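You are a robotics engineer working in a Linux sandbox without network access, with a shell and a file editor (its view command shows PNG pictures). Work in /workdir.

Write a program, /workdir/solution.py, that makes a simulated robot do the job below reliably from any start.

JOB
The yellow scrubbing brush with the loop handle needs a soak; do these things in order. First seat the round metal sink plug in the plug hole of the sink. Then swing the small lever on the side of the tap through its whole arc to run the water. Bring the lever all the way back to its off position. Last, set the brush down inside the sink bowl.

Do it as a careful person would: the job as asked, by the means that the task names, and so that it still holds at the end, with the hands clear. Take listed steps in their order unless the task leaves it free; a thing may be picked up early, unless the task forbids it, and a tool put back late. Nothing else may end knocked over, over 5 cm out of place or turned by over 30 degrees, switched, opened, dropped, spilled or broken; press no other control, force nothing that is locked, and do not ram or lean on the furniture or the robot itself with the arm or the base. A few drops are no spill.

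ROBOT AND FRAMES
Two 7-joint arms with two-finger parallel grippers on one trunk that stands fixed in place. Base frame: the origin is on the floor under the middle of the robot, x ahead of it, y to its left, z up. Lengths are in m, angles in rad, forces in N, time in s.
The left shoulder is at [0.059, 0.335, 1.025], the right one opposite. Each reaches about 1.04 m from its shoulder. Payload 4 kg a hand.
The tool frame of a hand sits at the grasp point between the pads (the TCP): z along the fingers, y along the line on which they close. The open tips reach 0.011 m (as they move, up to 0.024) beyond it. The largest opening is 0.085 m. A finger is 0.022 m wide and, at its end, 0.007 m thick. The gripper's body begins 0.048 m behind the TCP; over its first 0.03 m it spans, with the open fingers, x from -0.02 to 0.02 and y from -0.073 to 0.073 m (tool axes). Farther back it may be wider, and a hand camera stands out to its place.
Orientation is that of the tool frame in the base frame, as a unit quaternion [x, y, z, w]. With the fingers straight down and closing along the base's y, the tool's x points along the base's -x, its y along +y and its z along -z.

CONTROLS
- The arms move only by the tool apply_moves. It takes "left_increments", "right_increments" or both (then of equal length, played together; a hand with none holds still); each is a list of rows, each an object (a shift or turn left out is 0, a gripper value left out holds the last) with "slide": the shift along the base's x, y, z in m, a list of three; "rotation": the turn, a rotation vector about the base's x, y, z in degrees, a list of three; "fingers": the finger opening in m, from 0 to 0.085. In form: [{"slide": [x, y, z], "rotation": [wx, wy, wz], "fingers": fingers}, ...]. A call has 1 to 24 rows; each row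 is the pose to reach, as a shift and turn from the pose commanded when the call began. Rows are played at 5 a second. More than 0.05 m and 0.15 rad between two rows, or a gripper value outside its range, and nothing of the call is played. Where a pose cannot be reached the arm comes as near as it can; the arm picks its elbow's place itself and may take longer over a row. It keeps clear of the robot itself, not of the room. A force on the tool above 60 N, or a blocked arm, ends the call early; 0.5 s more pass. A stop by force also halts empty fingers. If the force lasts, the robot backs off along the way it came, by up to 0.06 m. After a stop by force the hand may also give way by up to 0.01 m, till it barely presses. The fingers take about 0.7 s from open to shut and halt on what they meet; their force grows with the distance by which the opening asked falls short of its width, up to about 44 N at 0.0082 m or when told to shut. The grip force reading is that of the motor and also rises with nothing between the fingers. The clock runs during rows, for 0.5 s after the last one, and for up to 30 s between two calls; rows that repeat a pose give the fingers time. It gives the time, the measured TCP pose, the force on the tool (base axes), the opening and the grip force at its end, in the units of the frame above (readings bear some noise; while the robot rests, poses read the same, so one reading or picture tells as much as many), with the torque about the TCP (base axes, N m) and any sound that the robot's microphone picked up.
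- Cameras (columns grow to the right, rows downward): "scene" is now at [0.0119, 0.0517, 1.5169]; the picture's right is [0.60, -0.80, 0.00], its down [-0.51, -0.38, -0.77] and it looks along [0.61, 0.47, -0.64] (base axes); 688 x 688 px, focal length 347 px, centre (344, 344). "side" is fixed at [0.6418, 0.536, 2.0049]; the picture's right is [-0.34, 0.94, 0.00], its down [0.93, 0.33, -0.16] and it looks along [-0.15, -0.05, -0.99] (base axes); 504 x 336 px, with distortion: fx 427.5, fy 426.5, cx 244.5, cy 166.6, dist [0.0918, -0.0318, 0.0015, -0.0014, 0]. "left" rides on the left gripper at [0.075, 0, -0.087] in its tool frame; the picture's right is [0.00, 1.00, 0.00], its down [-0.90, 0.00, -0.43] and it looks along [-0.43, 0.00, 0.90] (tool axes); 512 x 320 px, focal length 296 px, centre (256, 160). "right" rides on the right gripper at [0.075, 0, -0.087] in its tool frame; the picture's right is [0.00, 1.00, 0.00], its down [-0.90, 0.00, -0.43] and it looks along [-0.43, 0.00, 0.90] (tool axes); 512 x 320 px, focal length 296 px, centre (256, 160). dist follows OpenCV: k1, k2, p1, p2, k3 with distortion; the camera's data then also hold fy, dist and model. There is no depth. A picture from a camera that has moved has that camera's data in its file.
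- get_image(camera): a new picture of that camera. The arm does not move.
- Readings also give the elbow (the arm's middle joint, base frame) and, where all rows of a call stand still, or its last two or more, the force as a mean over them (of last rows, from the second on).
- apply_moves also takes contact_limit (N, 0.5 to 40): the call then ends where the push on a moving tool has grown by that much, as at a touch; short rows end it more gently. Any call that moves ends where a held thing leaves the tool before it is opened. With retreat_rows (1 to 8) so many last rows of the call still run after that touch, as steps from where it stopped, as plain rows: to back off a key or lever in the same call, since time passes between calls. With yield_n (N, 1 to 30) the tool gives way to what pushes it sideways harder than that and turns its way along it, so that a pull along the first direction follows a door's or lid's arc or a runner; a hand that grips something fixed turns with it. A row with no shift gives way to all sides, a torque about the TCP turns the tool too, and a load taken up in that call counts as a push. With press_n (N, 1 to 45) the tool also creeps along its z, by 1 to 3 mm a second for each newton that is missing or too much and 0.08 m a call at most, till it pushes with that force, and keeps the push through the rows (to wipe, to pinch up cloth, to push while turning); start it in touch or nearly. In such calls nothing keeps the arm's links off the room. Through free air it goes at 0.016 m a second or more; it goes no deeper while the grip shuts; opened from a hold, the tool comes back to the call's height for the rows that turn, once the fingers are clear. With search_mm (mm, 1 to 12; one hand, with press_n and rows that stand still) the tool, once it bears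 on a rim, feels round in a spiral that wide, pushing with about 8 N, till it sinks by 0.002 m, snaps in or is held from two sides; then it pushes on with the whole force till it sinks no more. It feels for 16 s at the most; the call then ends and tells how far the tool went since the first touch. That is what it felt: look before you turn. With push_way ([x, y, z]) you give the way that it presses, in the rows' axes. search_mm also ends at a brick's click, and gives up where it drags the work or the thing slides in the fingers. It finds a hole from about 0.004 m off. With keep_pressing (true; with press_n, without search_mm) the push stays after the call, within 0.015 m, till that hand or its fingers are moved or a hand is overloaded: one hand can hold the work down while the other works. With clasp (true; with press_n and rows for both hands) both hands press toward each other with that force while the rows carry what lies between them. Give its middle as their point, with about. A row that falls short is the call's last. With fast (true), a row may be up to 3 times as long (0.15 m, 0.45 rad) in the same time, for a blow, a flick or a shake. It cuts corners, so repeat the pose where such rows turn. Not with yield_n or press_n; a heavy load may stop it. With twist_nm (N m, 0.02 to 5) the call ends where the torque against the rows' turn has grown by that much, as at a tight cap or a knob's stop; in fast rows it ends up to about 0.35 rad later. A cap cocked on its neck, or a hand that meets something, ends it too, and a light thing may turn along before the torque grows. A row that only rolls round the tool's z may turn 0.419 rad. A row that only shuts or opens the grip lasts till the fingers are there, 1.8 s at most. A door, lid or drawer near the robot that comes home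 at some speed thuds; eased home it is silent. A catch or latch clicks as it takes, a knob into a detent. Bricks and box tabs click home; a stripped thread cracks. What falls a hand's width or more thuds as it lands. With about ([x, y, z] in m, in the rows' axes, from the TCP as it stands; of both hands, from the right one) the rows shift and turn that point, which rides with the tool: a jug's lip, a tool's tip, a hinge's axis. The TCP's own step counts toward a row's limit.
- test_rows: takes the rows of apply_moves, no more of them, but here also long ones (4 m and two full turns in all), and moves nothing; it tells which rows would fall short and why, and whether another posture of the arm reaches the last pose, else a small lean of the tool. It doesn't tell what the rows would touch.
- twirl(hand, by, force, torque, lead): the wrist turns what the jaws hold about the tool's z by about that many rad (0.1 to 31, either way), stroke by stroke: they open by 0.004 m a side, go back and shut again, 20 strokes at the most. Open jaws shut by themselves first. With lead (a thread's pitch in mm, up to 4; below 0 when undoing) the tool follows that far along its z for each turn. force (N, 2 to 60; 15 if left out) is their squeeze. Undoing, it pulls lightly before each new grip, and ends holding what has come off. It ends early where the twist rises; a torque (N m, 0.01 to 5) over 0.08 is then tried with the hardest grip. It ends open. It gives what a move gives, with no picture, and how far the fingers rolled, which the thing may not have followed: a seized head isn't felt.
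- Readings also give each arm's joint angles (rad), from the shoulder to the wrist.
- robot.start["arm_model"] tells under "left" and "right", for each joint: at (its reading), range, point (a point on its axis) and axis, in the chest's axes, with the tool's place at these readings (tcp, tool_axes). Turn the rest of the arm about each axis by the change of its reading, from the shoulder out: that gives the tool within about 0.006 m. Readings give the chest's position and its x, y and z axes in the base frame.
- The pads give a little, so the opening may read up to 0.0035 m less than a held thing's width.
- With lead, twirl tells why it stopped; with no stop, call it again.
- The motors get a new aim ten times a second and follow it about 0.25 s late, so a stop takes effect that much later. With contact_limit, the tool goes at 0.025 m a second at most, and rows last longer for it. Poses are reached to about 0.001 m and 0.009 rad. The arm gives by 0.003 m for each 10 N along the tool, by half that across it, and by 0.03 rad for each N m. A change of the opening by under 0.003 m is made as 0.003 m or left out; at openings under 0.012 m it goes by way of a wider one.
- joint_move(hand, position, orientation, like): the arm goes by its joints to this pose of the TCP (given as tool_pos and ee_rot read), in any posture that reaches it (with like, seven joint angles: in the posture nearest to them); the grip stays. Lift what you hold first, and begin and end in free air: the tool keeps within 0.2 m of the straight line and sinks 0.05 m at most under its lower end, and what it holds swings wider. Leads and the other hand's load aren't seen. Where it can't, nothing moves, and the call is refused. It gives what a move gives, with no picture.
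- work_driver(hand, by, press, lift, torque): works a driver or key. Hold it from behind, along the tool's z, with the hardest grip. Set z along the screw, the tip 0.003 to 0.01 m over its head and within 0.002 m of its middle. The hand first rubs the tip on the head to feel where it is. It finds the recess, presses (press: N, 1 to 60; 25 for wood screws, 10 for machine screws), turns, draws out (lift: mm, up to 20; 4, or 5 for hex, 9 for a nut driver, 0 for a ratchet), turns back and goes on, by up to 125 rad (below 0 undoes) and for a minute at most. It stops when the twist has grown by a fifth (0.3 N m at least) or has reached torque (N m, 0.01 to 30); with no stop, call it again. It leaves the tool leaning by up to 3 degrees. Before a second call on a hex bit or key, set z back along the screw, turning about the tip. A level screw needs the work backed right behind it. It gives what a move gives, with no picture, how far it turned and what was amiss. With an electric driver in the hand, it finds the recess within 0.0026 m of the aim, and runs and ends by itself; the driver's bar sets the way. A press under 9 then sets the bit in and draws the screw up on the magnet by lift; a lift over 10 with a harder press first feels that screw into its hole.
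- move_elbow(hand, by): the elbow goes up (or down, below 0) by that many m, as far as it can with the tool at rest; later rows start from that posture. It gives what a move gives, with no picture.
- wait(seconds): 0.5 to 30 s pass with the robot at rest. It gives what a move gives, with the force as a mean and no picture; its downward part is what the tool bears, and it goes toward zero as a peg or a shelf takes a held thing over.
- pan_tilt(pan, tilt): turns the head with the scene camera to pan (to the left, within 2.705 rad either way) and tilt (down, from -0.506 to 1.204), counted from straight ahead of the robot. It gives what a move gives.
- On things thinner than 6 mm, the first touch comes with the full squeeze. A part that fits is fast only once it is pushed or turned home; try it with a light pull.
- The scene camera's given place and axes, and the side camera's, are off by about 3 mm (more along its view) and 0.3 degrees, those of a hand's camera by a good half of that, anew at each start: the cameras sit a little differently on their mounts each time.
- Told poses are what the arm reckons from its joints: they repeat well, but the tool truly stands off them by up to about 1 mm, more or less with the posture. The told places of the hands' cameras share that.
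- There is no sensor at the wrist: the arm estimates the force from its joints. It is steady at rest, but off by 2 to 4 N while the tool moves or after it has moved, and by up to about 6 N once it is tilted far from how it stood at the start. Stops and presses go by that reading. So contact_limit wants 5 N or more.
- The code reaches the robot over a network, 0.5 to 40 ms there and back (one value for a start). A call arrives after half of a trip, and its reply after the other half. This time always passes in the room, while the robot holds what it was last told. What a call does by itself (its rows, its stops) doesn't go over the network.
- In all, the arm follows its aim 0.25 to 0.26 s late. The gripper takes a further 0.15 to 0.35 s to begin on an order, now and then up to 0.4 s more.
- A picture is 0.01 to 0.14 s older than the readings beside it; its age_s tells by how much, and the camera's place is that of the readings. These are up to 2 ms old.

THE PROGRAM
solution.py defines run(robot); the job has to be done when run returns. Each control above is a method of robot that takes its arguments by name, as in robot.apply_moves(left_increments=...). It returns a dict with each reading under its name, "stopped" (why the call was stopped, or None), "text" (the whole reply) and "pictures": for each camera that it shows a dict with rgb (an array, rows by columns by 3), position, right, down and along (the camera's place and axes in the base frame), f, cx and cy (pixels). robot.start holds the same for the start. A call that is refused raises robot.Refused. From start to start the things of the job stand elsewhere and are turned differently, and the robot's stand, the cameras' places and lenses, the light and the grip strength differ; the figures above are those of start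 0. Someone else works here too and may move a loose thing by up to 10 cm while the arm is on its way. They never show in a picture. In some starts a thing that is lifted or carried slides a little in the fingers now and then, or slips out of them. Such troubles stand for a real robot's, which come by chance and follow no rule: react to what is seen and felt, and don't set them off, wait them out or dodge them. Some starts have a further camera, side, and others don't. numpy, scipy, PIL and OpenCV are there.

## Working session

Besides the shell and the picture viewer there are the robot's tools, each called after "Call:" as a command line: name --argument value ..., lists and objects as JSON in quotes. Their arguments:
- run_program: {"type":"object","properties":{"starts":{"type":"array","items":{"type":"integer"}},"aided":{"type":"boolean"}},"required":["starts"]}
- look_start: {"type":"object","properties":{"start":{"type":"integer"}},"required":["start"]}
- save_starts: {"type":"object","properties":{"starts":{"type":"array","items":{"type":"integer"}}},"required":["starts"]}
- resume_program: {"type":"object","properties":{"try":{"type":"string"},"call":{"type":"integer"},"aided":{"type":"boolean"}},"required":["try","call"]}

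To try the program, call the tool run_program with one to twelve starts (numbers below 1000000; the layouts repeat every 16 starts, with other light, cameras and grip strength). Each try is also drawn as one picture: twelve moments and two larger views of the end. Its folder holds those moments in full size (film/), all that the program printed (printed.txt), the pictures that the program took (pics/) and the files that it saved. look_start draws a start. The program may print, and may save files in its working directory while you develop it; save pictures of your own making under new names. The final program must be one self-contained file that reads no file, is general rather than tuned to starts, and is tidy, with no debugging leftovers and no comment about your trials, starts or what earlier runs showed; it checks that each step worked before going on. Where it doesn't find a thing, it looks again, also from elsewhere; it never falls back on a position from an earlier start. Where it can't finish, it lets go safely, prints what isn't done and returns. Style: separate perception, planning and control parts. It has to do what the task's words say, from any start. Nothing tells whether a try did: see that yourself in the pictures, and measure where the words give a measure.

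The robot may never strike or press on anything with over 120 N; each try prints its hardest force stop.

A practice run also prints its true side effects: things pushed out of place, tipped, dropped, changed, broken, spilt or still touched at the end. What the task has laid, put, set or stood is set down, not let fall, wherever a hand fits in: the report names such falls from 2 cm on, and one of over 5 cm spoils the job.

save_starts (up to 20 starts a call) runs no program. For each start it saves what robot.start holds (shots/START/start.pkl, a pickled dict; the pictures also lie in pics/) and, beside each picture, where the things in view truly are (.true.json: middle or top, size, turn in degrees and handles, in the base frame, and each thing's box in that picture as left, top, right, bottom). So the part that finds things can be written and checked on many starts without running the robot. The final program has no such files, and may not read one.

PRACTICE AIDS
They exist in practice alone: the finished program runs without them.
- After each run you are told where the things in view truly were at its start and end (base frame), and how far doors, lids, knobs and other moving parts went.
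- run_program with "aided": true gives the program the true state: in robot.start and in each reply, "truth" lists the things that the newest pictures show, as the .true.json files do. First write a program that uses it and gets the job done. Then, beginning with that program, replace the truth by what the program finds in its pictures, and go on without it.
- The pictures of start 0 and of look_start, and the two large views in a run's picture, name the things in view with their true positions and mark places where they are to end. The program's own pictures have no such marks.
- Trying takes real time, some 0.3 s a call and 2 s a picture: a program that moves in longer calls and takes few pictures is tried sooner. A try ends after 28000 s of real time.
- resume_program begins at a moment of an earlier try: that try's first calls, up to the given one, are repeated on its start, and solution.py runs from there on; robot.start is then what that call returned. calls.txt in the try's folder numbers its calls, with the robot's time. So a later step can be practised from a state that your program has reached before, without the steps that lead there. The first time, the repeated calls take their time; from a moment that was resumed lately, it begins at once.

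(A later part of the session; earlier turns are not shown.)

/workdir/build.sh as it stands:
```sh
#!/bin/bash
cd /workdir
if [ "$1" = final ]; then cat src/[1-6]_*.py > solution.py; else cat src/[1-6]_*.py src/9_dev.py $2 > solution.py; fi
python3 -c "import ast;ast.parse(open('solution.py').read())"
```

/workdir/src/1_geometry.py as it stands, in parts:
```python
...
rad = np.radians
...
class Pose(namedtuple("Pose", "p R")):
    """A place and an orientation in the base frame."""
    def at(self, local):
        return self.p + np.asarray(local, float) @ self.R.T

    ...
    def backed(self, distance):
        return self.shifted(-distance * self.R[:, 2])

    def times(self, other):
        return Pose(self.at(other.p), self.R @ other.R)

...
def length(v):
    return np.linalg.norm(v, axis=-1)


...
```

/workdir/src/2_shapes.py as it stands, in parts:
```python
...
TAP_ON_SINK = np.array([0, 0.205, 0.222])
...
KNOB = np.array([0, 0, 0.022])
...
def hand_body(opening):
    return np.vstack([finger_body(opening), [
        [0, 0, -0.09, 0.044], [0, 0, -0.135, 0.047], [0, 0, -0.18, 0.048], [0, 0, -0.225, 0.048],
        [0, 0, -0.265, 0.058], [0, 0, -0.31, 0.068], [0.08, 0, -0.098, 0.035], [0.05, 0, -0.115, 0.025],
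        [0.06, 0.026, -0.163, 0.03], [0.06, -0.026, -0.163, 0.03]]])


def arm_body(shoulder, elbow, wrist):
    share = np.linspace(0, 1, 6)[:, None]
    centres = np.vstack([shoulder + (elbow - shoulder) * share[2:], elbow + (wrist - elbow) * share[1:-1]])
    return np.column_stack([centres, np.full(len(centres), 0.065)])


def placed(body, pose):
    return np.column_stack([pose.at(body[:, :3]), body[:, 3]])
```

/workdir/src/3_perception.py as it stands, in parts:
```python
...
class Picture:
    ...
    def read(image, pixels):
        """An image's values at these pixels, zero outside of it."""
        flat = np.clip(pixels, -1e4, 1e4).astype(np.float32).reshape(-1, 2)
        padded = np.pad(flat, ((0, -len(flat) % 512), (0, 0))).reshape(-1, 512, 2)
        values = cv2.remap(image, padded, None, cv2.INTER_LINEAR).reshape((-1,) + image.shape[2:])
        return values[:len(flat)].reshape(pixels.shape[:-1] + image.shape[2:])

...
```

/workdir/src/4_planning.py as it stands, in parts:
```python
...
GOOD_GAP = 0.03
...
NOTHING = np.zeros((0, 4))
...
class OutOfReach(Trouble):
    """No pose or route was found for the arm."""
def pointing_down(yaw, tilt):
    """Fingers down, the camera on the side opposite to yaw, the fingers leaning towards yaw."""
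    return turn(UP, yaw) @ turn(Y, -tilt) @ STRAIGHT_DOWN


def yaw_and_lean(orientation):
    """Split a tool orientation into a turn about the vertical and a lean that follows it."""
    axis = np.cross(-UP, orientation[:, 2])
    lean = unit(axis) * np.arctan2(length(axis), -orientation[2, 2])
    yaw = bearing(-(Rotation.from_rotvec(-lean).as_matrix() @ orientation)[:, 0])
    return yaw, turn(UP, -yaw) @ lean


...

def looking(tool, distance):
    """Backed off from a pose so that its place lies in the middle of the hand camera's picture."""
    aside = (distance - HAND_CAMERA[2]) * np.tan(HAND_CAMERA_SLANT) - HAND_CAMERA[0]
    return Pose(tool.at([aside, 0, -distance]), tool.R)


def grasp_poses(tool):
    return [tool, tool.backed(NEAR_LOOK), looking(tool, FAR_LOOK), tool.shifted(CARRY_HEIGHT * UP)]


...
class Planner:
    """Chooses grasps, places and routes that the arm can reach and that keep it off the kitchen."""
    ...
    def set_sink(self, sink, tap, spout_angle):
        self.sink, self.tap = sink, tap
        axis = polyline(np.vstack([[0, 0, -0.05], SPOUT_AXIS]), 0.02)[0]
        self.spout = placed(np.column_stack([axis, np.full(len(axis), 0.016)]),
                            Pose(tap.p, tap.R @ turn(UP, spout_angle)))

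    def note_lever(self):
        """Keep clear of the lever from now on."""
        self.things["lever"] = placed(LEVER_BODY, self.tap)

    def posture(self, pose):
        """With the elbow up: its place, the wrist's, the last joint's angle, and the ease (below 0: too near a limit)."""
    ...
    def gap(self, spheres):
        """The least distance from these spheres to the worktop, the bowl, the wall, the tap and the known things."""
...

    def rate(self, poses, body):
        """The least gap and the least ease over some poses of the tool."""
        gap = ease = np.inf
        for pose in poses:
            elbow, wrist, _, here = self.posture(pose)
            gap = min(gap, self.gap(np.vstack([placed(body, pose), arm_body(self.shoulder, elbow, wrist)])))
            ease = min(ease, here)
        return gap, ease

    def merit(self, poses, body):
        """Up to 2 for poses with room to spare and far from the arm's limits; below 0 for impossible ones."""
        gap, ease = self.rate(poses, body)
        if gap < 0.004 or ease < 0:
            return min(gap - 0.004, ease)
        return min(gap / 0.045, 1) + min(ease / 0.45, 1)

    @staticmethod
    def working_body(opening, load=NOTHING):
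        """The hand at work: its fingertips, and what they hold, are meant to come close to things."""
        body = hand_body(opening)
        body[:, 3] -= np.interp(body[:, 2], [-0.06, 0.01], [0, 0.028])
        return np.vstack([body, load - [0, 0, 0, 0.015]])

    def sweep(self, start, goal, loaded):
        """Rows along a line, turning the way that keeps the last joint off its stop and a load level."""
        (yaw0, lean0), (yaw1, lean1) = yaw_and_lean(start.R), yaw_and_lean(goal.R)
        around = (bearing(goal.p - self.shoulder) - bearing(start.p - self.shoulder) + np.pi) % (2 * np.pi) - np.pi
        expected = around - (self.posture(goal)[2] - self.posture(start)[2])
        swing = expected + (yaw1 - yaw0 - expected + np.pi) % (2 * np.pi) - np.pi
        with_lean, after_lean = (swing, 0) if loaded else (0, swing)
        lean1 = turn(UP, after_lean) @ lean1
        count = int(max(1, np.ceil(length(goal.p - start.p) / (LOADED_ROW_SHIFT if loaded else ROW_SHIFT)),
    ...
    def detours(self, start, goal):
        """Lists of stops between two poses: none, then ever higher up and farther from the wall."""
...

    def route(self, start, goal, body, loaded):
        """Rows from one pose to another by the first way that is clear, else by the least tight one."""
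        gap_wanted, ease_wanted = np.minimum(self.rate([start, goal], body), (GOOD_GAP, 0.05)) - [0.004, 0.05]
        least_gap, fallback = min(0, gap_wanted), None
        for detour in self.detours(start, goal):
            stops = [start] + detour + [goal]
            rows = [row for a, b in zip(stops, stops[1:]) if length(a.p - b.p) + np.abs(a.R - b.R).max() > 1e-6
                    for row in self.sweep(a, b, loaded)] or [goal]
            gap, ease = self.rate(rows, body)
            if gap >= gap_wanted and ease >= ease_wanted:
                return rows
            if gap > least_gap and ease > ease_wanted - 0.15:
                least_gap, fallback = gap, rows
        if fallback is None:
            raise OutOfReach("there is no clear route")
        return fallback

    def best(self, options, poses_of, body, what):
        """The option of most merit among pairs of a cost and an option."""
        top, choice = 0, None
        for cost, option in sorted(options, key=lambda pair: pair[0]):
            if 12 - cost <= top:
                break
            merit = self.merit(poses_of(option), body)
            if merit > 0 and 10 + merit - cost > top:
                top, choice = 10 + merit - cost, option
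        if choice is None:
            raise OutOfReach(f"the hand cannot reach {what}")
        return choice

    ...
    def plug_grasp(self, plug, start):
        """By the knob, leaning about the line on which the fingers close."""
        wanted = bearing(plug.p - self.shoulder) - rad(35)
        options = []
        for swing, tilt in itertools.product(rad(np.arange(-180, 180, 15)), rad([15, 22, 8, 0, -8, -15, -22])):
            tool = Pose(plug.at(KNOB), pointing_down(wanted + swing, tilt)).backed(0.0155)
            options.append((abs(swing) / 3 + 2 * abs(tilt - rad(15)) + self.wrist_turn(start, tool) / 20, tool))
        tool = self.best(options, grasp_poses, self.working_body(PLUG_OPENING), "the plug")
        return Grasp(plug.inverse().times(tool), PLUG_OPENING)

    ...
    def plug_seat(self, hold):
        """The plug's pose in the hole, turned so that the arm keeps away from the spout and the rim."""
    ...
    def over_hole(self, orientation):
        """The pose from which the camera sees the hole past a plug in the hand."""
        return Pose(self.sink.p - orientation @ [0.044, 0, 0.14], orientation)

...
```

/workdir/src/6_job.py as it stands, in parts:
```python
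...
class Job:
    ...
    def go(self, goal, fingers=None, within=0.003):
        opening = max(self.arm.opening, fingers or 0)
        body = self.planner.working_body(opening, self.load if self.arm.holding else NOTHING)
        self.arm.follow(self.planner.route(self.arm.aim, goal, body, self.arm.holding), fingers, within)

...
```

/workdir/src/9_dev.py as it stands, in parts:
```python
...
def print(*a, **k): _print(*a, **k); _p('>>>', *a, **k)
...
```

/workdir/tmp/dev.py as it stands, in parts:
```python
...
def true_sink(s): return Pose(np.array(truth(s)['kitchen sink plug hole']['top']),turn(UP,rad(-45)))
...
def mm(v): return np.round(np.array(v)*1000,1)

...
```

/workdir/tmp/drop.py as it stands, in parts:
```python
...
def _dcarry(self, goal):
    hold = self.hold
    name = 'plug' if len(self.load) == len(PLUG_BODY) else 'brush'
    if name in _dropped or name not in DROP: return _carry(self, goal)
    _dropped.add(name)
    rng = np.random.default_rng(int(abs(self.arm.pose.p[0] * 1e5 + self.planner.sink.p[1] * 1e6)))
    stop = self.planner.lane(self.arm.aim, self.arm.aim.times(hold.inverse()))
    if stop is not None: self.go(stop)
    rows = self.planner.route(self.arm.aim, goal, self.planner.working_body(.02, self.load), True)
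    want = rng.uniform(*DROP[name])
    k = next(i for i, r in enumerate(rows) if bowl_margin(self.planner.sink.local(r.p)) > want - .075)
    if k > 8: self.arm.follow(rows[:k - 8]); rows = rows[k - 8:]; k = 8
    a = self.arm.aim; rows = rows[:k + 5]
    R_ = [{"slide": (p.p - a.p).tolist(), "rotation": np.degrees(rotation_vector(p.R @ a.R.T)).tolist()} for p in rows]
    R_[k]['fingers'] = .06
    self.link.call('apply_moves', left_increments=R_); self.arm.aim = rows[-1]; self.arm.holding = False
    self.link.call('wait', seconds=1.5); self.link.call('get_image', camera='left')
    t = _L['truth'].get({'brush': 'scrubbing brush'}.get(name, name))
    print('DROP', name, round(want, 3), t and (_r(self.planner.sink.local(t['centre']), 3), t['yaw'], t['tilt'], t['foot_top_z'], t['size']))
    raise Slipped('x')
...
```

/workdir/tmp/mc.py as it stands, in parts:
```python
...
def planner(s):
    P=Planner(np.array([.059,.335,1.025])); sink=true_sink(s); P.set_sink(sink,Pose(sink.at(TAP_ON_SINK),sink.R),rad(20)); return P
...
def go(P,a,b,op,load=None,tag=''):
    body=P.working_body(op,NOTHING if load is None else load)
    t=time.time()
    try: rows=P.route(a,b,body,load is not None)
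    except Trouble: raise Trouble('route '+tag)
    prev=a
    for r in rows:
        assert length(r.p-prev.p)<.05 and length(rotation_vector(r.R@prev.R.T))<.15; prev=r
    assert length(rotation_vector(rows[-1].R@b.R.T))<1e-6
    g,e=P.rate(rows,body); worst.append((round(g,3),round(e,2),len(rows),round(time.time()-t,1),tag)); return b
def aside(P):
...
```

```bash
cd /workdir && python3 - <<'E'
p='src/6_job.py'; s=open(p).read()
s=s.replace('''        opening = max(self.arm.opening, fingers or 0)
        body = self.planner.working_body(opening, self.load if self.arm.holding else NOTHING)
''','''        body = np.vstack([hand_body(max(self.arm.opening, fingers or 0)), self.load if self.arm.holding else NOTHING])
''')
open(p,'w').write(s)
p='src/4_planning.py'; s=open(p).read()
s=s.replace('''    @staticmethod
    def working_body(opening, load=NOTHING):
        """The hand at work: its fingertips, and what they hold, are meant to come close to things."""
        body = hand_body(opening)
        body[:, 3] -= np.interp(body[:, 2], [-0.06, 0.01], [0, 0.028])
        return np.vstack([body, load - [0, 0, 0, 0.015]])

''','')
s=s.replace('''def looking(''','''def working_body(opening):
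    """The hand at work: its fingertips are meant to come close to things."""
    body = hand_body(opening)
    body[:, 3] -= np.interp(body[:, 2], [-0.06, 0.01], [0, 0.028])
    return body


def looking(''',1).replace("self.working_body","working_body")
open(p,'w').write(s)
p='tmp/mc.py'; s=open(p).read()
s=s.replace("body=P.working_body(op,NOTHING if load is None else load)","body=np.vstack([hand_body(op),NOTHING if load is None else load])").replace("round(time.time()-t,1),tag))","round(time.time()-t,1),tag,desc))")
open(p,'w').write(s)
p='tmp/drop.py'; s=open(p).read()
s=s.replace("self.planner.working_body(.02, self.load)","np.vstack([hand_body(.02), self.load])")
open(p,'w').write(s)
E
cat > tmp/t17.py <<'E'
exec(open('/workdir/tmp/dev.py').read())
for s in (0,3):
  P=Planner(np.array([.059,.335,1.025])); sink=true_sink(s); P.set_sink(sink,Pose(sink.at(TAP_ON_SINK),sink.R),rad(20))
  for tilt in (30,22,15,8,0,-8,-15,-22):
    hold=Pose(KNOB,pointing_down(0,rad(tilt))).backed(.0155)
    try:
        t=P.plug_seat(hold).times(hold); print(s,tilt,round(np.degrees(yaw_and_lean(t.R)[0])),P.rate([t,t.backed(.07),P.over_hole(t.R)],working_body(.045)))
    except Trouble: print(s,tilt,'no')
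E
python3 tmp/t17.py | sed 's/np.float64//g'; time (python3 tmp/mc.py 0 250 > tmp/o1.txt &  python3 tmp/mc.py 1 250 > tmp/o2.txt; wait); cat tmp/o1.txt tmp/o2.txt | sed 's/np.float64//g; s/np.str_//g'
```

```text
0 30 0 ((0.03951394486550308), (0.6400827137908238))
0 22 0 ((0.04252095106340224), (0.5969732819326385))
0 15 10 ((0.04315813581781812), (0.5391650225842926))
0 8 0 ((0.0047688678978825005), (0.714879133734573))
0 0 no
0 -8 110 ((0.02881159588514308), (0.5384233499103295))
0 -15 110 ((0.03968528267418235), (0.461735313671368))
0 -22 120 ((0.04252095106340224), (0.4128433625126684))
3 30 0 ((0.03951394486550308), (0.7792771780767018))
3 22 10 ((0.04252095106340224), (0.5179770352967961))
3 15 20 ((0.04315813581781812), (0.5052255596758821))
3 8 0 ((0.0047688678978826116), (0.8046926141998783))
3 0 no
3 -8 120 ((0.03206085266770621), (0.6145861229419682))
3 -15 120 ((0.04315813581781812), (0.48314220117418794))
3 -22 130 ((0.04252095106340224), (0.45556777768203927))
{(('brush'), 'bowl', 'ok'): 48, (('brush'), 'top', 'ok'): 117, (('plug'), 'top', 'ok'): 57, (('plug'), 'bowl', 'ok'): 28}
gap [((-0.004), (0.07), 54, 0.1, 'look', 'plug [127.7  85.7   0. ]'), ((0.003), (0.57), 4, 0.0, 'look', 'plug [-122.6  103.4    0. ]'), ((0.005), (0.71), 4, 0.0, 'carry plug', 'plug [-38.2 -52.3   0. ]'), ((0.005), (0.8), 4, 0.0, 'carry plug', 'plug [-30.1 -58.8   0. ]'), ((0.005), (0.8), 5, 0.0, 'carry plug', 'plug [-35.1 -76.6   0. ]'), ((0.008), (0.44), 3, 0.0, 'look', 'plug [-111.2   92.5    0. ]')]
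ease [((0.033), (-0.08), 25, 0.4, 'view', 'brush [ 271.2 -195.   170. ] yaw88 roll-107'), ((0.045), (-0.06), 56, 0.9, 'aside', 'brush [-83.6  13.7   0. ] yaw-90 roll107'), ((0.045), (-0.06), 56, 1.0, 'aside', 'brush [ 441.5 -299.4  170. ] yaw167 roll107'), ((0.045), (-0.06), 56, 0.9, 'aside', 'brush [ 426.6 -181.3  170. ] yaw-172 roll107'), ((0.012), (-0.05), 68, 1.0, 'carry plug', 'plug [127.7  85.7   0. ]'), ((0.035), (0.0), 21, 0.0, 'aside', 'brush [ 496.1 -120.5  170. ] yaw65 roll0')]
rows [((0.012), (-0.05), 68, 1.0, 'carry plug', 'plug [127.7  85.7   0. ]'), ((0.027), (0.1), 59, 0.8, 'carry plug', 'plug [-152.8   70.1    0. ]'), ((0.045), (-0.06), 56, 0.9, 'aside', 'brush [-83.6  13.7   0. ] yaw-90 roll107'), ((0.045), (-0.06), 56, 1.0, 'aside', 'brush [ 441.5 -299.4  170. ] yaw167 roll107')]
time [((0.012), (-0.05), 68, 1.0, 'carry plug', 'plug [127.7  85.7   0. ]'), ((0.045), (-0.06), 56, 1.0, 'aside', 'brush [ 441.5 -299.4  170. ] yaw167 roll107'), ((0.045), (-0.06), 56, 0.9, 'aside', 'brush [-83.6  13.7   0. ] yaw-90 roll107')]
brush [129.1  67.5   0. ] yaw150 roll-107 -> route carry brush
brush [ 758.  -197.3  170. ] yaw73 roll107 -> the hand cannot reach the brush
plug [-61.8 -78.9   0. ] -> the hand cannot reach the plug hole
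{(('brush'), 'top', 'ok'): 112, (('plug'), 'top', 'ok'): 59, (('brush'), 'bowl', 'ok'): 50, (('plug'), 'bowl', 'ok'): 26, (('brush'), 'bowl', 'fail'): 1, (('brush'), 'top', 'fail'): 1, (('plug'), 'bowl', 'fail'): 1}
gap [((-0.005), (0.54), 16, 0.0, 'carry brush', 'brush [ -75.7 -159.9    0. ] yaw149 roll0'), ((0.001), (0.19), 13, 0.0, 'carry brush', 'brush [-131.9   90.6    0. ] yaw139 roll0'), ((0.005), (0.71), 5, 0.0, 'carry plug', 'plug [-68.2 -51.2   0. ]'), ((0.006), (0.73), 4, 0.0, 'carry brush', 'brush [-128.1  -92.5    0. ] yaw174 roll-107'), ((0.01), (1.04), 8, 0.0, 'carry brush', 'brush [ -55.6 -114.4    0. ] yaw-140 roll0'), ((0.011), (0.19), 41, 0.0, 'carry plug', 'plug [-169.    51.9    0. ]')]
ease [((0.03), (-0.15), 21, 0.3, 'view', 'brush [ 242.2 -120.   170. ] yaw-158 roll0'), ((0.029), (-0.15), 19, 0.4, 'view', 'brush [ 232.1 -261.2  170. ] yaw94 roll0'), ((0.045), (-0.13), 41, 0.7, 'aside', 'brush [ 777.6 -219.5  170. ] yaw91 roll-107'), ((0.045), (-0.06), 56, 0.9, 'aside', 'brush [ 76.2 -50.4   0. ] yaw-30 roll107'), ((0.045), (-0.06), 31, 0.5, 'aside', 'brush [ -28.3 -107.1    0. ] yaw-56 roll-107'), ((0.047), (-0.04), 10, 0.0, 'lane', 'plug [463.3  84.1 170. ]')]
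rows [((0.036), (0.04), 58, 0.9, 'aside', 'brush [ 784.9 -248.9  170. ] yaw141 roll0'), ((0.028), (0.01), 57, 0.7, 'carry brush', 'brush [-68.8  19.9   0. ] yaw6 roll-107'), ((0.045), (-0.06), 56, 0.9, 'aside', 'brush [ 76.2 -50.4   0. ] yaw-30 roll107'), ((0.034), (0.0), 56, 0.0, 'aside', 'brush [ 774.1 -217.7  170. ] yaw117 roll-107')]
time [((0.045), (-0.06), 56, 0.9, 'aside', 'brush [ 76.2 -50.4   0. ] yaw-30 roll107'), ((0.036), (0.04), 58, 0.9, 'aside', 'brush [ 784.9 -248.9  170. ] yaw141 roll0'), ((0.017), (0.08), 34, 0.7, 'carry brush', 'brush [ 777.6 -219.5  170. ] yaw91 roll-107')]
real	1m42.703s
user	3m22.156s
sys	0m0.119s
```

```bash
cd /workdir && python3 - <<'E'
p='src/4_planning.py'; s=open(p).read()
a=s.index("    def rate("); b=s.index("    def merit(")
s=s[:a]+'''    def rate(self, poses, body):
        """The gap and the ease at each of some poses of the tool."""
        ratings = []
        for pose in poses:
            elbow, wrist, _, ease = self.posture(pose)
            ratings.append((self.gap(np.vstack([placed(body, pose), arm_body(self.shoulder, elbow, wrist)])), ease))
        return np.transpose(ratings)

'''+s[b:]
s=s.replace("        gap, ease = self.rate(poses, body)\n","        gap, ease = self.rate(poses, body).min(1)\n")
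a=s.index("    def route("); b=s.index("    def best(")
s=s[:a]+'''    def route(self, start, goal, body, loaded):
        """Rows from one pose to another by the first way that is clear, else by the least tight one."""
        end_gaps, end_eases = self.rate([start, goal], body)
        ease_wanted = min(0.05, *end_eases) - 0.05
        least_lack, fallback = np.inf, None
        for detour in self.detours(start, goal):
            stops = [start] + detour + [goal]
            rows = [row for a, b in zip(stops, stops[1:]) if length(a.p - b.p) + np.abs(a.R - b.R).max() > 1e-6
                    for row in self.sweep(a, b, loaded)] or [goal]
            gaps, eases = self.rate(rows, body)
            from_ends = np.array([[length((row.p - end.p)[:2]) for end in (start, goal)] for row in rows])
            gaps_wanted = np.minimum((end_gaps + 0.25 * from_ends).min(1), GOOD_GAP) - 0.004
            lack = max(0, (gaps_wanted - gaps).max()) + max(0, ease_wanted - eases.min()) / 10
            if lack == 0:
                return rows
            if lack < least_lack and gaps.min() > min(0.004, *end_gaps) - 0.004 and eases.min() > ease_wanted - 0.15:
                least_lack, fallback = lack, rows
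        if fallback is None:
            raise OutOfReach("there is no clear route")
        return fallback

'''+s[b:]
s=s.replace("rad([15, 22, 8, 0, -8, -15, -22])","rad([15, 22, -8, -15, -22])")
open(p,'w').write(s)
E
sed -i 's/g,e=P.rate(rows,body);/g,e=P.rate(rows,body).min(1);/' tmp/mc.py
time (python3 tmp/mc.py 2 250 > tmp/o1.txt &  python3 tmp/mc.py 1 250 > tmp/o2.txt; wait); cat tmp/o1.txt tmp/o2.txt | sed 's/np.float64//g; s/np.str_//g'
```

```text
plug [ 158.7 -163.     0. ] -> the hand cannot reach the plug
plug [ 154.1 -158.7    0. ] -> the hand cannot reach the plug
{(('plug'), 'bowl', 'ok'): 24, (('brush'), 'bowl', 'ok'): 51, (('brush'), 'top', 'ok'): 118, (('plug'), 'top', 'ok'): 55, (('plug'), 'bowl', 'fail'): 2}
gap [((-0.003), (0.44), 12, 0.0, 'carry brush', 'brush [-57.9  63.2   0. ] yaw19 roll0'), ((0.003), (0.62), 22, 0.0, 'look', 'plug [ 137.5 -162.5    0. ]'), ((0.007), (0.63), 29, 0.0, 'carry plug', 'plug [ 137.5 -162.5    0. ]'), ((0.008), (0.49), 3, 0.0, 'look', 'plug [-113.7   20.1    0. ]'), ((0.008), (0.69), 15, 0.1, 'carry brush', 'brush [126.1 -22.4   0. ] yaw-49 roll-107'), ((0.009), (0.67), 7, 0.0, 'carry brush', 'brush [  57.  -148.9    0. ] yaw-17 roll0')]
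ease [((0.031), (-0.02), 28, 0.3, 'view', 'brush [260.1 -85.4 170. ] yaw41 roll107'), ((0.017), (-0.02), 34, 0.4, 'carry brush', 'brush [ 773.5 -104.1  170. ] yaw97 roll-107'), ((0.033), (-0.02), 27, 0.3, 'view', 'brush [ 304.6 -111.2  170. ] yaw40 roll107'), ((0.044), (-0.01), 32, 0.0, 'aside', 'brush [138.2 -73.4   0. ] yaw-86 roll0'), ((0.039), (-0.01), 32, 0.3, 'aside', 'brush [98.8 25.5  0. ] yaw-33 roll-107'), ((0.02), (-0.01), 35, 0.4, 'carry brush', 'brush [ 752.3 -151.6  170. ] yaw58 roll0')]
rows [((0.021), (0.1), 59, 0.6, 'carry plug', 'plug [-159.    76.7    0. ]'), ((0.03), (0.1), 59, 0.4, 'carry plug', 'plug [-149.9   76.1    0. ]'), ((0.051), (0.04), 56, 0.0, 'aside', 'brush [ 650.  -107.1  170. ] yaw-140 roll-107'), ((0.044), (0.04), 56, 0.0, 'aside', 'brush [-5.8 59.   0. ] yaw-101 roll0')]
time [((0.021), (0.1), 59, 0.6, 'carry plug', 'plug [-159.    76.7    0. ]'), ((0.022), (0.04), 45, 0.6, 'aside', 'brush [-81.2 -65.6   0. ] yaw4 roll-107'), ((0.013), (0.02), 41, 0.5, 'carry brush', 'brush [-68.2 -77.5   0. ] yaw-16 roll107')]
brush [129.1  67.5   0. ] yaw150 roll-107 -> route carry brush
brush [ 758.  -197.3  170. ] yaw73 roll107 -> the hand cannot reach the brush
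{(('brush'), 'top', 'ok'): 112, (('plug'), 'top', 'ok'): 59, (('brush'), 'bowl', 'ok'): 50, (('plug'), 'bowl', 'ok'): 27, (('brush'), 'bowl', 'fail'): 1, (('brush'), 'top', 'fail'): 1}
gap [((-0.003), (0.31), 23, 0.1, 'carry brush', 'brush [ -75.7 -159.9    0. ] yaw149 roll0'), ((-0.001), (0.75), 11, 0.0, 'carry brush', 'brush [72.1 87.3  0. ] yaw158 roll0'), ((0.001), (0.19), 13, 0.0, 'carry brush', 'brush [-131.9   90.6    0. ] yaw139 roll0'), ((0.003), (0.52), 11, 0.0, 'carry brush', 'brush [-12.2  79.4   0. ] yaw-6 roll-107'), ((0.006), (0.73), 4, 0.0, 'carry brush', 'brush [-128.1  -92.5    0. ] yaw174 roll-107'), ((0.01), (1.04), 8, 0.0, 'carry brush', 'brush [ -55.6 -114.4    0. ] yaw-140 roll0')]
ease [((0.045), (-0.06), 32, 0.4, 'aside', 'brush [ -28.3 -107.1    0. ] yaw-56 roll-107'), ((0.047), (-0.04), 10, 0.0, 'lane', 'plug [463.3  84.1 170. ]'), ((0.02), (-0.02), 37, 0.4, 'carry brush', 'brush [ 701.5 -162.   170. ] yaw60 roll107'), ((0.098), (-0.01), 9, 0.0, 'look', 'plug [492.9  88.5 170. ]'), ((0.043), (-0.01), 40, 0.1, 'aside', 'brush [ 695.6 -245.9  170. ] yaw-97 roll107'), ((0.038), (-0.01), 25, 0.0, 'aside', 'brush [30.8  6.2  0. ] yaw135 roll0')]
rows [((0.036), (0.04), 58, 0.5, 'aside', 'brush [ 784.9 -248.9  170. ] yaw141 roll0'), ((0.041), (0.08), 58, 0.5, 'carry plug', 'plug [-61.8 -78.9   0. ]'), ((0.028), (0.01), 57, 0.4, 'carry brush', 'brush [-68.8  19.9   0. ] yaw6 roll-107'), ((0.034), (0.0), 56, 0.0, 'aside', 'brush [ 774.1 -217.7  170. ] yaw117 roll-107')]
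time [((0.024), (0.04), 44, 0.6, 'aside', 'brush [ 76.2 -50.4   0. ] yaw-30 roll107'), ((0.036), (0.04), 58, 0.5, 'aside', 'brush [ 784.9 -248.9  170. ] yaw141 roll0'), ((0.041), (0.08), 58, 0.5, 'carry plug', 'plug [-61.8 -78.9   0. ]')]
real	1m7.837s
user	2m11.581s
sys	0m0.092s
```

```bash
cd /workdir && cat > tmp/t18.py <<'E'
exec(open('/workdir/tmp/dev.py').read())
for s in (0,3):
  P=Planner(np.array([.059,.335,1.025])); S=true_sink(s); P.set_sink(S,Pose(S.at(TAP_ON_SINK),S.R),rad(20))
  cur=Pose(S.at([.1,-.1,.2]),pointing_down(0,rad(15)))
  for y in np.linspace(.107,-.169,9):
    row=''
    for x in np.linspace(-.18,.18,13):
        obj=Pose(S.at([x,y,0]),np.eye(3))
        try:
            g=P.plug_grasp(obj,cur); t=obj.times(g.hold); yw,ln=yaw_and_lean(t.R); r=P.rate(grasp_poses(t),working_body(.045)).min(1)
            row+='%4d/%3d/%2d '%(np.degrees(yw),-round(np.degrees(ln[1])),r[0]*1000)
        except Trouble: row+='     --     '
    print(row)
  print()
obj=Pose(true_sink(0).at([.16,-.16,0]),np.eye(3)); P.set_sink(true_sink(0),Pose(true_sink(0).at(TAP_ON_SINK),S.R),rad(20))
for tilt in (15,22,-15,-22):
  for yaw in range(-180,180,30):
    t=Pose(obj.at(KNOB),pointing_down(rad(yaw),rad(tilt))).backed(.0155); r=P.rate(grasp_poses(t),working_body(.045))
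    if r[0].min()>-.01: print(tilt,yaw,mm(r[0]),r[1].round(2))
E
python3 tmp/t18.py
```

```text
     --       73/ 22/15   25/ 15/ 5   23/ 15/13   20/ 15/11   18/ 15/ 9   15/ 15/ 6   13/ 22/11      --          --          --          --          --     
 106/ 15/ 7   89/ 22/29   26/ 15/ 7   24/ 15/32   21/ 15/43   18/ 15/43   16/ 22/42   13/ 22/30   -4/ 22/19  -37/ 22/ 6   64/ 15/ 4      --          --     
 122/ 15/16  105/ 15/25   27/ 15/ 8   24/ 15/34   22/ 15/43   19/ 15/43    1/ 15/43   -1/ 22/42   -4/ 22/35   -7/ 22/11   64/ 15/ 5   16/ 22/15      --     
 124/ 15/16  106/ 15/37   88/ 15/43   25/ 15/35   22/ 15/40   19/ 15/43   16/ 15/43   13/ 15/39   -4/ 22/42   -7/ 22/37    4/ 22/34    1/ 15/ 4      --     
 125/ 15/16  107/ 15/38  104/ 15/43   26/ 15/19    8/ 15/30    5/ 15/34  -12/ 15/43   -1/ 15/43   -4/ 15/43   -7/ 15/32    3/ 15/36  -14/ 22/37  -17/ 15/ 8 
 127/ 22/29  124/ 15/43  121/ 15/43  117/ 15/43   -5/ 15/21   -8/ 15/25  -27/ 15/42  -30/ 15/43  -19/ 15/39  -22/ 15/43  -26/ 15/37  -15/ 15/33  -33/ 22/28 
 128/ 22/29  140/ 15/39  137/ 15/38  134/ 15/36 -109/ 15/43  -82/ 15/40  -41/ 15/35  -60/ 15/43  -49/ 15/38  -53/ 15/40  -42/ 15/35  -45/ 15/37  -34/ 15/16 
 145/ 15/ 7  172/ 15/23 -160/ 15/40 -119/ 15/41 -108/ 15/43 -111/ 15/43 -100/ 15/37  -90/ 15/29  -94/ 15/26  -83/ 15/24  -72/ 15/16  -61/ 15/10  -65/ 15/12 
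     --     -155/ 15/ 7 -128/ 15/17 -117/ 15/16 -121/ 15/17 -125/ 15/17 -115/ 15/15 -104/ 15/ 6 -109/ 15/10  -98/ 22/ 8 -148/ 15/15      --          --     

     --       77/ 22/11   29/ 15/12   27/ 15/16   24/ 15/14   22/ 15/12   19/ 15/10   17/ 22/11      --          --          --          --          --     
 110/ 15/10   93/ 22/25   30/ 15/13   28/ 15/39   25/ 15/43   23/ 15/43   20/ 22/42    2/ 22/37  -14/ 22/22  -32/ 22/ 6  -65/ -8/ 8      --          --     
 126/ 15/17   94/ 22/34   31/ 15/15   29/ 15/41   26/ 15/43   23/ 15/43    6/ 15/43    3/ 22/42    0/ 22/34   -2/ 22/12    9/ 22/ 5   21/ 22/12      --     
 128/ 15/17  110/ 15/35   33/ 15/17   30/ 15/35   12/ 15/43    9/ 15/43   21/ 15/41   18/ 15/38    0/ 22/42   -2/ 22/40   -5/ 22/24    6/ 15/10  -11/ 22/ 7 
 114/ 15/14  112/ 15/42   34/ 15/18   31/ 15/18   13/ 15/26   -4/ 15/43   -7/ 15/43  -10/ 15/43    1/ 15/40   -2/ 15/36   -5/ 15/27   -8/ 15/24  -12/ 15/ 4 
 116/ 15/15  113/ 15/43  111/ 15/42  123/ 15/40    0/ 15/16  -18/ 15/29  -21/ 15/42  -24/ 15/43  -28/ 15/43  -17/ 15/36  -20/ 15/41  -24/ 15/38  -27/ 15/16 
 118/ 15/16  145/ 15/41  127/ 15/33  139/ 15/33  136/ 15/37  -91/ 15/43  -65/ 15/43  -54/ 15/40  -58/ 15/42  -46/ 15/37  -50/ 15/37  -39/ 15/34  -28/ 15/16 
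 150/ 15/ 9  177/ 15/25 -155/ 15/37 -128/ 15/43 -116/ 15/43 -105/ 15/41 -109/ 15/43  -98/ 15/35  -87/ 15/27  -76/ 15/19  -65/ 15/12  -69/ 15/14  -59/ 15/ 8 
     --     -164/ 15/ 6 -123/ 15/17 -126/ 15/17 -115/ 15/15 -118/ 15/16 -123/ 15/17 -112/ 15/12 -101/ 15/ 4 -151/ 15/ 6 -140/ 15/ 6      --          --     

15 -120 [-5.8 -2.1 -5.2 -5.8] [1.03 0.88 0.64 0.91]
15 -90 [ 3.6 13.7  4.7  3.6] [1.02 0.99 0.77 1.02]
```

```bash
cd /workdir && sed -i 's/itertools.product(rad(np.arange(-180, 180, 15)), rad(\[15, 22, -8, -15, -22\]))/grid(rad(np.arange(-180, 180, 10)), rad([15, 22, 30, -8, -15, -22]))/' src/4_planning.py && python3 tmp/t18.py | head -19; sed -i 's/^Job.run_water.*//' tmp/drop.py; cat >> tmp/drop.py <<'E'
def _skip(self): self.planner.note_lever()
Job.run_water = _skip
E
./build.sh dev tmp/drop.py
```

```text
  90/ 30/ 6   78/ 22/10   25/ 15/ 5   33/ 22/28   30/ 22/27   28/ 22/25   25/ 22/23   13/ 22/11   10/ 30/17    7/ 30/ 8      --          --          --     
 111/ 15/11   99/ 15/21   36/ 15/23   24/ 15/32   21/ 15/43   18/ 15/43   16/ 22/42    3/ 22/37    0/ 30/41   -2/ 30/33  -25/ 30/17   12/ 30/11      --     
 122/ 15/16  100/ 15/32   37/ 15/23   24/ 15/34   22/ 15/43   19/ 15/43    6/ 15/43    3/ 22/42    0/ 22/34   -2/ 30/41   -5/ 30/35    1/ 30/29   -1/ 30/ 7 
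 124/ 15/16  101/ 15/33   38/ 15/24   25/ 15/35   22/ 15/40   19/ 15/43   16/ 15/43   13/ 15/39    0/ 22/42   -2/ 22/39  -15/ 30/41   -8/ 30/41  -11/ 22/ 6 
 115/ 15/15  112/ 15/42   99/ 15/43   16/ 15/22    3/ 15/34    0/ 15/41   -2/ 15/43   -6/ 15/43    0/ 15/40   -2/ 15/36  -16/ 22/42   -9/ 15/23  -22/ 15/12 
 127/ 30/41  114/ 15/43  111/ 15/42  117/ 15/43   -5/ 15/21   -8/ 15/25  -22/ 15/43  -25/ 15/43  -29/ 15/43  -22/ 15/43  -16/ 15/35  -20/ 15/40  -33/ 22/28 
 128/ 22/29  145/ 15/41  132/ 15/35  129/ 15/34 -104/ 15/43  -87/ 15/43  -61/ 15/41  -55/ 15/41  -59/ 15/43  -53/ 15/40  -47/ 15/38  -40/ 15/34  -34/ 15/16 
 150/ 15/ 9  177/ 15/25 -165/ 15/35 -119/ 15/41 -113/ 15/43 -106/ 15/42 -110/ 15/42  -95/ 15/33  -89/ 15/28  -83/ 15/24  -77/ 15/20  -71/ 15/16  -65/ 15/12 
     --     -160/ 15/10 -123/ 15/17 -117/ 15/16 -121/ 15/17 -115/ 15/15 -120/ 15/16 -114/ 15/14 -109/ 15/10 -103/ 15/ 5 -148/ 15/15      --          --     

     --       82/ 22/ 7   29/ 15/12   27/ 15/16   34/ 22/28   32/ 22/28   19/ 15/10   17/ 22/11   14/ 30/21    2/ 30/ 8   59/ 22/ 8      --          --     
 115/ 15/11   93/ 22/25   30/ 15/13   28/ 15/39   25/ 15/43   23/ 15/43   20/ 22/42    7/ 22/36    5/ 30/41    2/ 30/32    0/ 30/11   16/ 30/17      --     
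 116/ 15/15  104/ 15/27   31/ 15/15   29/ 15/41   26/ 15/43   23/ 15/43   11/ 15/42    8/ 22/42    5/ 22/33    2/ 30/41    0/ 30/38   -3/ 30/22   -6/ 30/11 
 118/ 15/16  105/ 15/36   33/ 15/17   30/ 15/35   17/ 15/43   14/ 15/43   21/ 15/41   18/ 15/38   -4/ 22/42    2/ 22/39    0/ 22/29    6/ 15/10  -16/ 30/23 
 119/ 22/26  117/ 15/43   34/ 15/18   21/ 15/21    8/ 15/30   -4/ 15/43   -7/ 15/43    0/ 15/42   -3/ 15/43    2/ 15/37    0/ 15/32   -3/ 15/27  -17/ 15/ 8 
 121/ 22/28  118/ 15/43  116/ 15/43  113/ 15/43  110/ 15/40  -13/ 15/31  -26/ 15/43  -19/ 15/40  -23/ 15/43  -27/ 15/43  -20/ 15/41  -24/ 15/38  -27/ 15/16 
 133/ 22/29  140/ 15/39  137/ 15/38  134/ 15/37  131/ 15/35  -91/ 15/43  -65/ 15/43  -59/ 15/43  -53/ 15/40  -46/ 15/37  -40/ 15/34  -44/ 15/37  -28/ 15/16 
 155/ 15/12  172/ 15/23 -160/ 15/40 -123/ 15/43 -106/ 15/42 -110/ 15/43 -104/ 15/40  -98/ 15/35  -92/ 15/30  -76/ 15/19  -70/ 15/15  -74/ 15/15  -59/ 15/ 8 
     --     -164/ 15/ 6 -128/ 15/17 -121/ 15/17 -115/ 15/15 -118/ 15/16 -123/ 15/17 -117/ 15/15 -101/ 15/ 4 -156/ 15/14 -150/ 15/10      --          --     
```

Call:
run_program --starts '[8,9,10,3,5,6]' --aided true

```text
start 8: the program ran to its end; ended at 87 s after 57 calls; force stops 0; side effects: none; picture: runs/011_start8/film.png
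truly, at the start (base frame, m): plug middle [0.699, 0.457, 0.923], turned 80.0 degrees; kitchen sink plug hole top [0.398, 0.766, 0.74], turned -45.0 degrees; tap lever middle [0.585, 0.869, 0.982], turned to -0.0 degrees (shut 0.0, open 40.0); scrubbing brush middle [0.698, 0.123, 0.952], turned 95.0 degrees; sink bowl inside top [0.377, 0.745, 0.74], turned -45.0 degrees; sponge middle [0.684, 0.313, 0.926]
truly, at the end (base frame, m): plug middle [0.562, 0.529, 0.926], turned 100.0 degrees; kitchen sink plug hole top [0.398, 0.766, 0.74], turned -45.0 degrees; tap lever middle [0.585, 0.869, 0.982], turned to -0.0 degrees (shut 0.0, open 40.0); scrubbing brush middle [0.698, 0.123, 0.952], turned 95.0 degrees; sink bowl inside top [0.377, 0.745, 0.74], turned -45.0 degrees; pump valve middle [0.364, -0.673, 0.99], turned to -0.0 degrees (shut 0.0, open 90.0); tap spout middle [0.51, 0.84, 1.182], turned to 20.0 degrees (shut 0.0, open 60.0)
truly, parts that move: tap lever turns from 0 (shut) to 40 (open) degrees: -0 at the start, -0 to -0 on the way, -0 at the end; tap spout turns from 0 (shut) to 60 (open) degrees: 20 at the start, 20 to 20 on the way, 20 at the end; top drawer slides from 0 (shut) to 475 (open) mm: 0 at the start, 0 to 0 on the way, 0 at the end; second drawer slides from 0 (shut) to 475 (open) mm: 0 at the start, 0 to 0 on the way, 0 at the end; pump valve turns from 0 (shut) to 90 (open) degrees: -0 at the start, -0 to -0 on the way, -0 at the end
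DROP plug -0.007 ([0.283, -0.05, 0.186], 100.0, 4, [0.909, 0.942], [0.068, 0.068, 0.027])
Trying the plug again: x.
Trying the plug again: the hand cannot reach the plug.
Trying the plug again: the hand cannot reach the plug.
Trying the plug again: the hand cannot reach the plug.
Trying the plug again: the hand cannot reach the plug.
Trying the plug again: the hand cannot reach the plug.
Trying the plug again: the hand cannot reach the plug.
Trying the plug again: the hand cannot reach the plug.
Trying the plug again: the hand cannot reach the plug.
Trying the plug again: the hand cannot reach the plug.
Not done: seat the plug, run the water and shut it off, set the brush in the bowl (the plug could not be brought to its place).

start 9: the program ran to its end; ended at 162 s after 108 calls; force stops 0; side effects: brush was dropped, not set down; scrubbing brush was let fall 22 cm into its place; picture: runs/011_start9/film.png
truly, at the start (base frame, m): plug middle [0.55, 0.379, 0.923], turned -8.0 degrees; kitchen sink plug hole top [0.398, 0.766, 0.74], turned -45.0 degrees; tap lever middle [0.585, 0.869, 0.982], turned to -0.0 degrees (shut 0.0, open 40.0); scrubbing brush middle [0.562, 0.189, 0.952], turned 135.0 degrees; sink bowl inside top [0.377, 0.745, 0.74], turned -45.0 degrees; sponge middle [0.637, 0.267, 0.926]
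truly, at the end (base frame, m): plug middle [0.399, 0.766, 0.754], turned 42.0 degrees; kitchen sink plug hole top [0.398, 0.766, 0.74], turned -45.0 degrees; tap lever middle [0.585, 0.869, 0.982], turned to -0.0 degrees (shut 0.0, open 40.0); scrubbing brush middle [0.411, 0.615, 0.766], turned -61.0 degrees; sink bowl inside top [0.377, 0.745, 0.74], turned -45.0 degrees; pump valve middle [0.364, -0.673, 0.99], turned to -0.0 degrees (shut 0.0, open 90.0); tap spout middle [0.51, 0.84, 1.182], turned to 20.0 degrees (shut 0.0, open 60.0)
truly, parts that move: tap lever turns from 0 (shut) to 40 (open) degrees: -0 at the start, -0 to -0 on the way, -0 at the end; tap spout turns from 0 (shut) to 60 (open) degrees: 20 at the start, 20 to 20 on the way, 20 at the end; top drawer slides from 0 (shut) to 475 (open) mm: 0 at the start, 0 to 0 on the way, 0 at the end; right sink cupboard door turns from 0 (shut) to 94 (open) degrees: 0 at the start, 0 to 0 on the way, 0 at the end; pump valve turns from 0 (shut) to 90 (open) degrees: -0 at the start, -0 to -0 on the way, -0 at the end
DROP plug -0.038 ([0.337, -0.181, 0.183], -2.0, 0, [0.91, 0.937], [0.068, 0.068, 0.027])
Trying the plug again: x.
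The plug is pressed in 1.8 mm off centre; it holds under a light pull.
DROP brush -0.049 ([0.302, -0.214, 0.214], 134.0, 2, [0.91, 0.998], [0.163, 0.063, 0.084])
Trying the brush again: x.
Trying the brush again: it slipped out of the fingers.
Trying the brush again: it slipped out of the fingers.
The brush rests in the bowl.
The job is done.

start 10: the program ran to its end; ended at 156 s after 90 calls; force stops 0; side effects: none; picture: runs/011_start10/film.png
truly, at the start (base frame, m): plug middle [0.56, 0.406, 0.923], turned -111.0 degrees; kitchen sink plug hole top [0.398, 0.766, 0.74], turned -45.0 degrees; tap lever middle [0.585, 0.869, 0.982], turned to -0.0 degrees (shut 0.0, open 40.0); scrubbing brush middle [0.694, 0.102, 0.952], turned -147.0 degrees; sink bowl inside top [0.377, 0.745, 0.74], turned -45.0 degrees; sponge middle [0.632, 0.313, 0.926]; tap spout middle [0.51, 0.84, 1.182], turned to 20.0 degrees (shut 0.0, open 60.0)
truly, at the end (base frame, m): plug middle [0.397, 0.765, 0.754], turned -70.0 degrees; kitchen sink plug hole top [0.398, 0.766, 0.74], turned -45.0 degrees; tap lever middle [0.585, 0.869, 0.982], turned to -0.0 degrees (shut 0.0, open 40.0); scrubbing brush middle [0.274, 0.801, 0.766], turned 61.0 degrees; sink bowl inside top [0.377, 0.745, 0.74], turned -45.0 degrees; pump valve middle [0.364, -0.673, 0.99], turned to -0.0 degrees (shut 0.0, open 90.0); tap spout middle [0.51, 0.84, 1.182], turned to 20.0 degrees (shut 0.0, open 60.0)
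truly, parts that move: tap lever turns from 0 (shut) to 40 (open) degrees: -0 at the start, -0 to -0 on the way, -0 at the end; tap spout turns from 0 (shut) to 60 (open) degrees: 20 at the start, 20 to 20 on the way, 20 at the end; top drawer slides from 0 (shut) to 475 (open) mm: 0 at the start, 0 to 0 on the way, 0 at the end; second drawer slides from 0 (shut) to 475 (open) mm: 0 at the start, 0 to 0 on the way, 0 at the end; pump valve turns from 0 (shut) to 90 (open) degrees: -0 at the start, -0 to -0 on the way, -0 at the end
DROP plug -0.038 ([0.301, -0.149, 0.184], -102.0, 3, [0.909, 0.941], [0.068, 0.068, 0.027])
Trying the plug again: x.
The plug is pressed in 0.5 mm off centre; it holds under a light pull.
DROP brush -0.049 ([0.375, -0.143, 0.195], -103.0, 106, [0.889, 0.983], [0.163, 0.063, 0.084])
Trying the brush again: x.
The brush rests in the bowl.
The job is done.

start 3: the program ran to its end; ended at 133 s after 84 calls; force stops 0; side effects: none; picture: runs/011_start3/film.png
truly, at the start (base frame, m): plug middle [0.501, 0.477, 0.923], turned -120.0 degrees; kitchen sink plug hole top [0.363, 0.801, 0.74], turned -45.0 degrees; tap lever middle [0.55, 0.904, 0.982], turned to -0.0 degrees (shut 0.0, open 40.0); scrubbing brush middle [0.54, 0.242, 0.952], turned -21.0 degrees; sink bowl inside top [0.342, 0.78, 0.74], turned -45.0 degrees; sponge middle [0.653, 0.354, 0.926]
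truly, at the end (base frame, m): plug middle [0.364, 0.802, 0.753], turned -85.0 degrees; kitchen sink plug hole top [0.363, 0.801, 0.74], turned -45.0 degrees; tap lever middle [0.55, 0.904, 0.982], turned to -0.0 degrees (shut 0.0, open 40.0); scrubbing brush middle [0.242, 0.785, 0.782], turned 90.0 degrees; sink bowl inside top [0.342, 0.78, 0.74], turned -45.0 degrees; pump valve middle [0.329, -0.637, 0.99], turned to -0.0 degrees (shut 0.0, open 90.0)
truly, parts that move: tap lever turns from 0 (shut) to 40 (open) degrees: -0 at the start, -0 to -0 on the way, -0 at the end; tap spout turns from 0 (shut) to 60 (open) degrees: 20 at the start, 20 to 20 on the way, 20 at the end; top drawer slides from 0 (shut) to 475 (open) mm: 0 at the start, 0 to 0 on the way, 0 at the end; second drawer slides from 0 (shut) to 475 (open) mm: 0 at the start, 0 to 0 on the way, 0 at the end; left sink cupboard door turns from 0 (shut) to 94 (open) degrees: 0 at the start, 0 to 0 on the way, 0 at the end; pump valve turns from 0 (shut) to 90 (open) degrees: -0 at the start, -0 to -0 on the way, -0 at the end
DROP plug -0.021 ([0.29, -0.164, 0.185], -117.0, 3, [0.909, 0.941], [0.068, 0.068, 0.027])
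Trying the plug again: x.
The plug is pressed in 1.9 mm off centre; it holds under a light pull.
DROP brush -0.037 ([0.277, -0.234, 0.215], 14.0, 3, [0.909, 1.0], [0.163, 0.063, 0.084])
Trying the brush again: x.
The brush rests in the bowl.
The job is done.

start 5: the program ran to its end; ended at 79 s after 61 calls; force stops 0; side effects: none; picture: runs/011_start5/film.png
truly, at the start (base frame, m): plug middle [0.602, 0.448, 0.923], turned -87.0 degrees; kitchen sink plug hole top [0.398, 0.766, 0.74], turned -45.0 degrees; tap lever middle [0.585, 0.869, 0.982], turned to -0.0 degrees (shut 0.0, open 40.0); scrubbing brush middle [0.45, 0.283, 0.952], turned 117.0 degrees; sink bowl inside top [0.377, 0.745, 0.74], turned -45.0 degrees; tap spout middle [0.51, 0.84, 1.182], turned to 20.0 degrees (shut 0.0, open 60.0); sponge middle [0.689, 0.319, 0.926]
truly, at the end (base frame, m): plug middle [0.513, 0.501, 0.926], turned -87.0 degrees; kitchen sink plug hole top [0.398, 0.766, 0.74], turned -45.0 degrees; tap lever middle [0.585, 0.869, 0.982], turned to -0.0 degrees (shut 0.0, open 40.0); scrubbing brush middle [0.45, 0.283, 0.952], turned 117.0 degrees; sink bowl inside top [0.377, 0.745, 0.74], turned -45.0 degrees; pump valve middle [0.364, -0.673, 0.99], turned to -0.0 degrees (shut 0.0, open 90.0); tap spout middle [0.51, 0.84, 1.182], turned to 20.0 degrees (shut 0.0, open 60.0)
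truly, parts that move: tap lever turns from 0 (shut) to 40 (open) degrees: -0 at the start, -0 to -0 on the way, -0 at the end; tap spout turns from 0 (shut) to 60 (open) degrees: 20 at the start, 20 to 20 on the way, 20 at the end; top drawer slides from 0 (shut) to 475 (open) mm: 0 at the start, 0 to 0 on the way, 0 at the end; pump valve turns from 0 (shut) to 90 (open) degrees: -0 at the start, -0 to -0 on the way, -0 at the end
DROP plug -0.005 ([0.269, -0.108, 0.186], -87.0, 0, [0.913, 0.94], [0.068, 0.068, 0.027])
Trying the plug again: x.
Trying the plug again: the hand cannot reach the plug.
Trying the plug again: the hand cannot reach the plug.
Trying the plug again: the hand cannot reach the plug.
Trying the plug again: the hand cannot reach the plug.
Trying the plug again: the hand cannot reach the plug.
Trying the plug again: the hand cannot reach the plug.
Trying the plug again: the hand cannot reach the plug.
Trying the plug again: the hand cannot reach the plug.
Trying the plug again: the hand cannot reach the plug.
Not done: seat the plug, run the water and shut it off, set the brush in the bowl (the plug could not be brought to its place).

start 6: the program ran to its end; ended at 139 s after 91 calls; force stops 0; side effects: none; picture: runs/011_start6/film.png
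truly, at the start (base frame, m): plug middle [0.489, 0.41, 0.923], turned 124.0 degrees; kitchen sink plug hole top [0.398, 0.766, 0.74], turned -45.0 degrees; tap lever middle [0.585, 0.869, 0.982], turned to -0.0 degrees (shut 0.0, open 40.0); scrubbing brush middle [0.608, 0.148, 0.952], turned -42.0 degrees; sink bowl inside top [0.377, 0.745, 0.74], turned -45.0 degrees; tap spout middle [0.51, 0.84, 1.182], turned to 20.0 degrees (shut 0.0, open 60.0); sponge middle [0.635, 0.264, 0.926]
truly, at the end (base frame, m): plug middle [0.398, 0.766, 0.754], turned 150.0 degrees; kitchen sink plug hole top [0.398, 0.766, 0.74], turned -45.0 degrees; tap lever middle [0.585, 0.869, 0.982], turned to -0.0 degrees (shut 0.0, open 40.0); scrubbing brush middle [0.281, 0.753, 0.766], turned -91.0 degrees; sink bowl inside top [0.377, 0.745, 0.74], turned -45.0 degrees; pump valve middle [0.364, -0.673, 0.99], turned to -0.0 degrees (shut 0.0, open 90.0); tap spout middle [0.51, 0.84, 1.182], turned to 20.0 degrees (shut 0.0, open 60.0)
truly, parts that move: tap lever turns from 0 (shut) to 40 (open) degrees: -0 at the start, -0 to -0 on the way, -0 at the end; tap spout turns from 0 (shut) to 60 (open) degrees: 20 at the start, 20 to 20 on the way, 20 at the end; top drawer slides from 0 (shut) to 475 (open) mm: 0 at the start, 0 to 0 on the way, 0 at the end; second drawer slides from 0 (shut) to 475 (open) mm: 0 at the start, 0 to 0 on the way, 0 at the end; left sink cupboard door turns from 0 (shut) to 94 (open) degrees: 0 at the start, 0 to 0 on the way, 0 at the end; pump valve turns from 0 (shut) to 90 (open) degrees: -0 at the start, -0 to -0 on the way, -0 at the end
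DROP plug -0.031 ([0.288, -0.219, 0.186], 113.0, 3, [0.909, 0.942], [0.068, 0.068, 0.027])
Trying the plug again: x.
The plug is pressed in 0.9 mm off centre; it holds under a light pull.
DROP brush -0.011 ([0.28, -0.259, 0.198], -148.0, 102, [0.892, 0.981], [0.163, 0.063, 0.084])
Trying the brush again: x.
The brush rests in the bowl.
The job is done.
```

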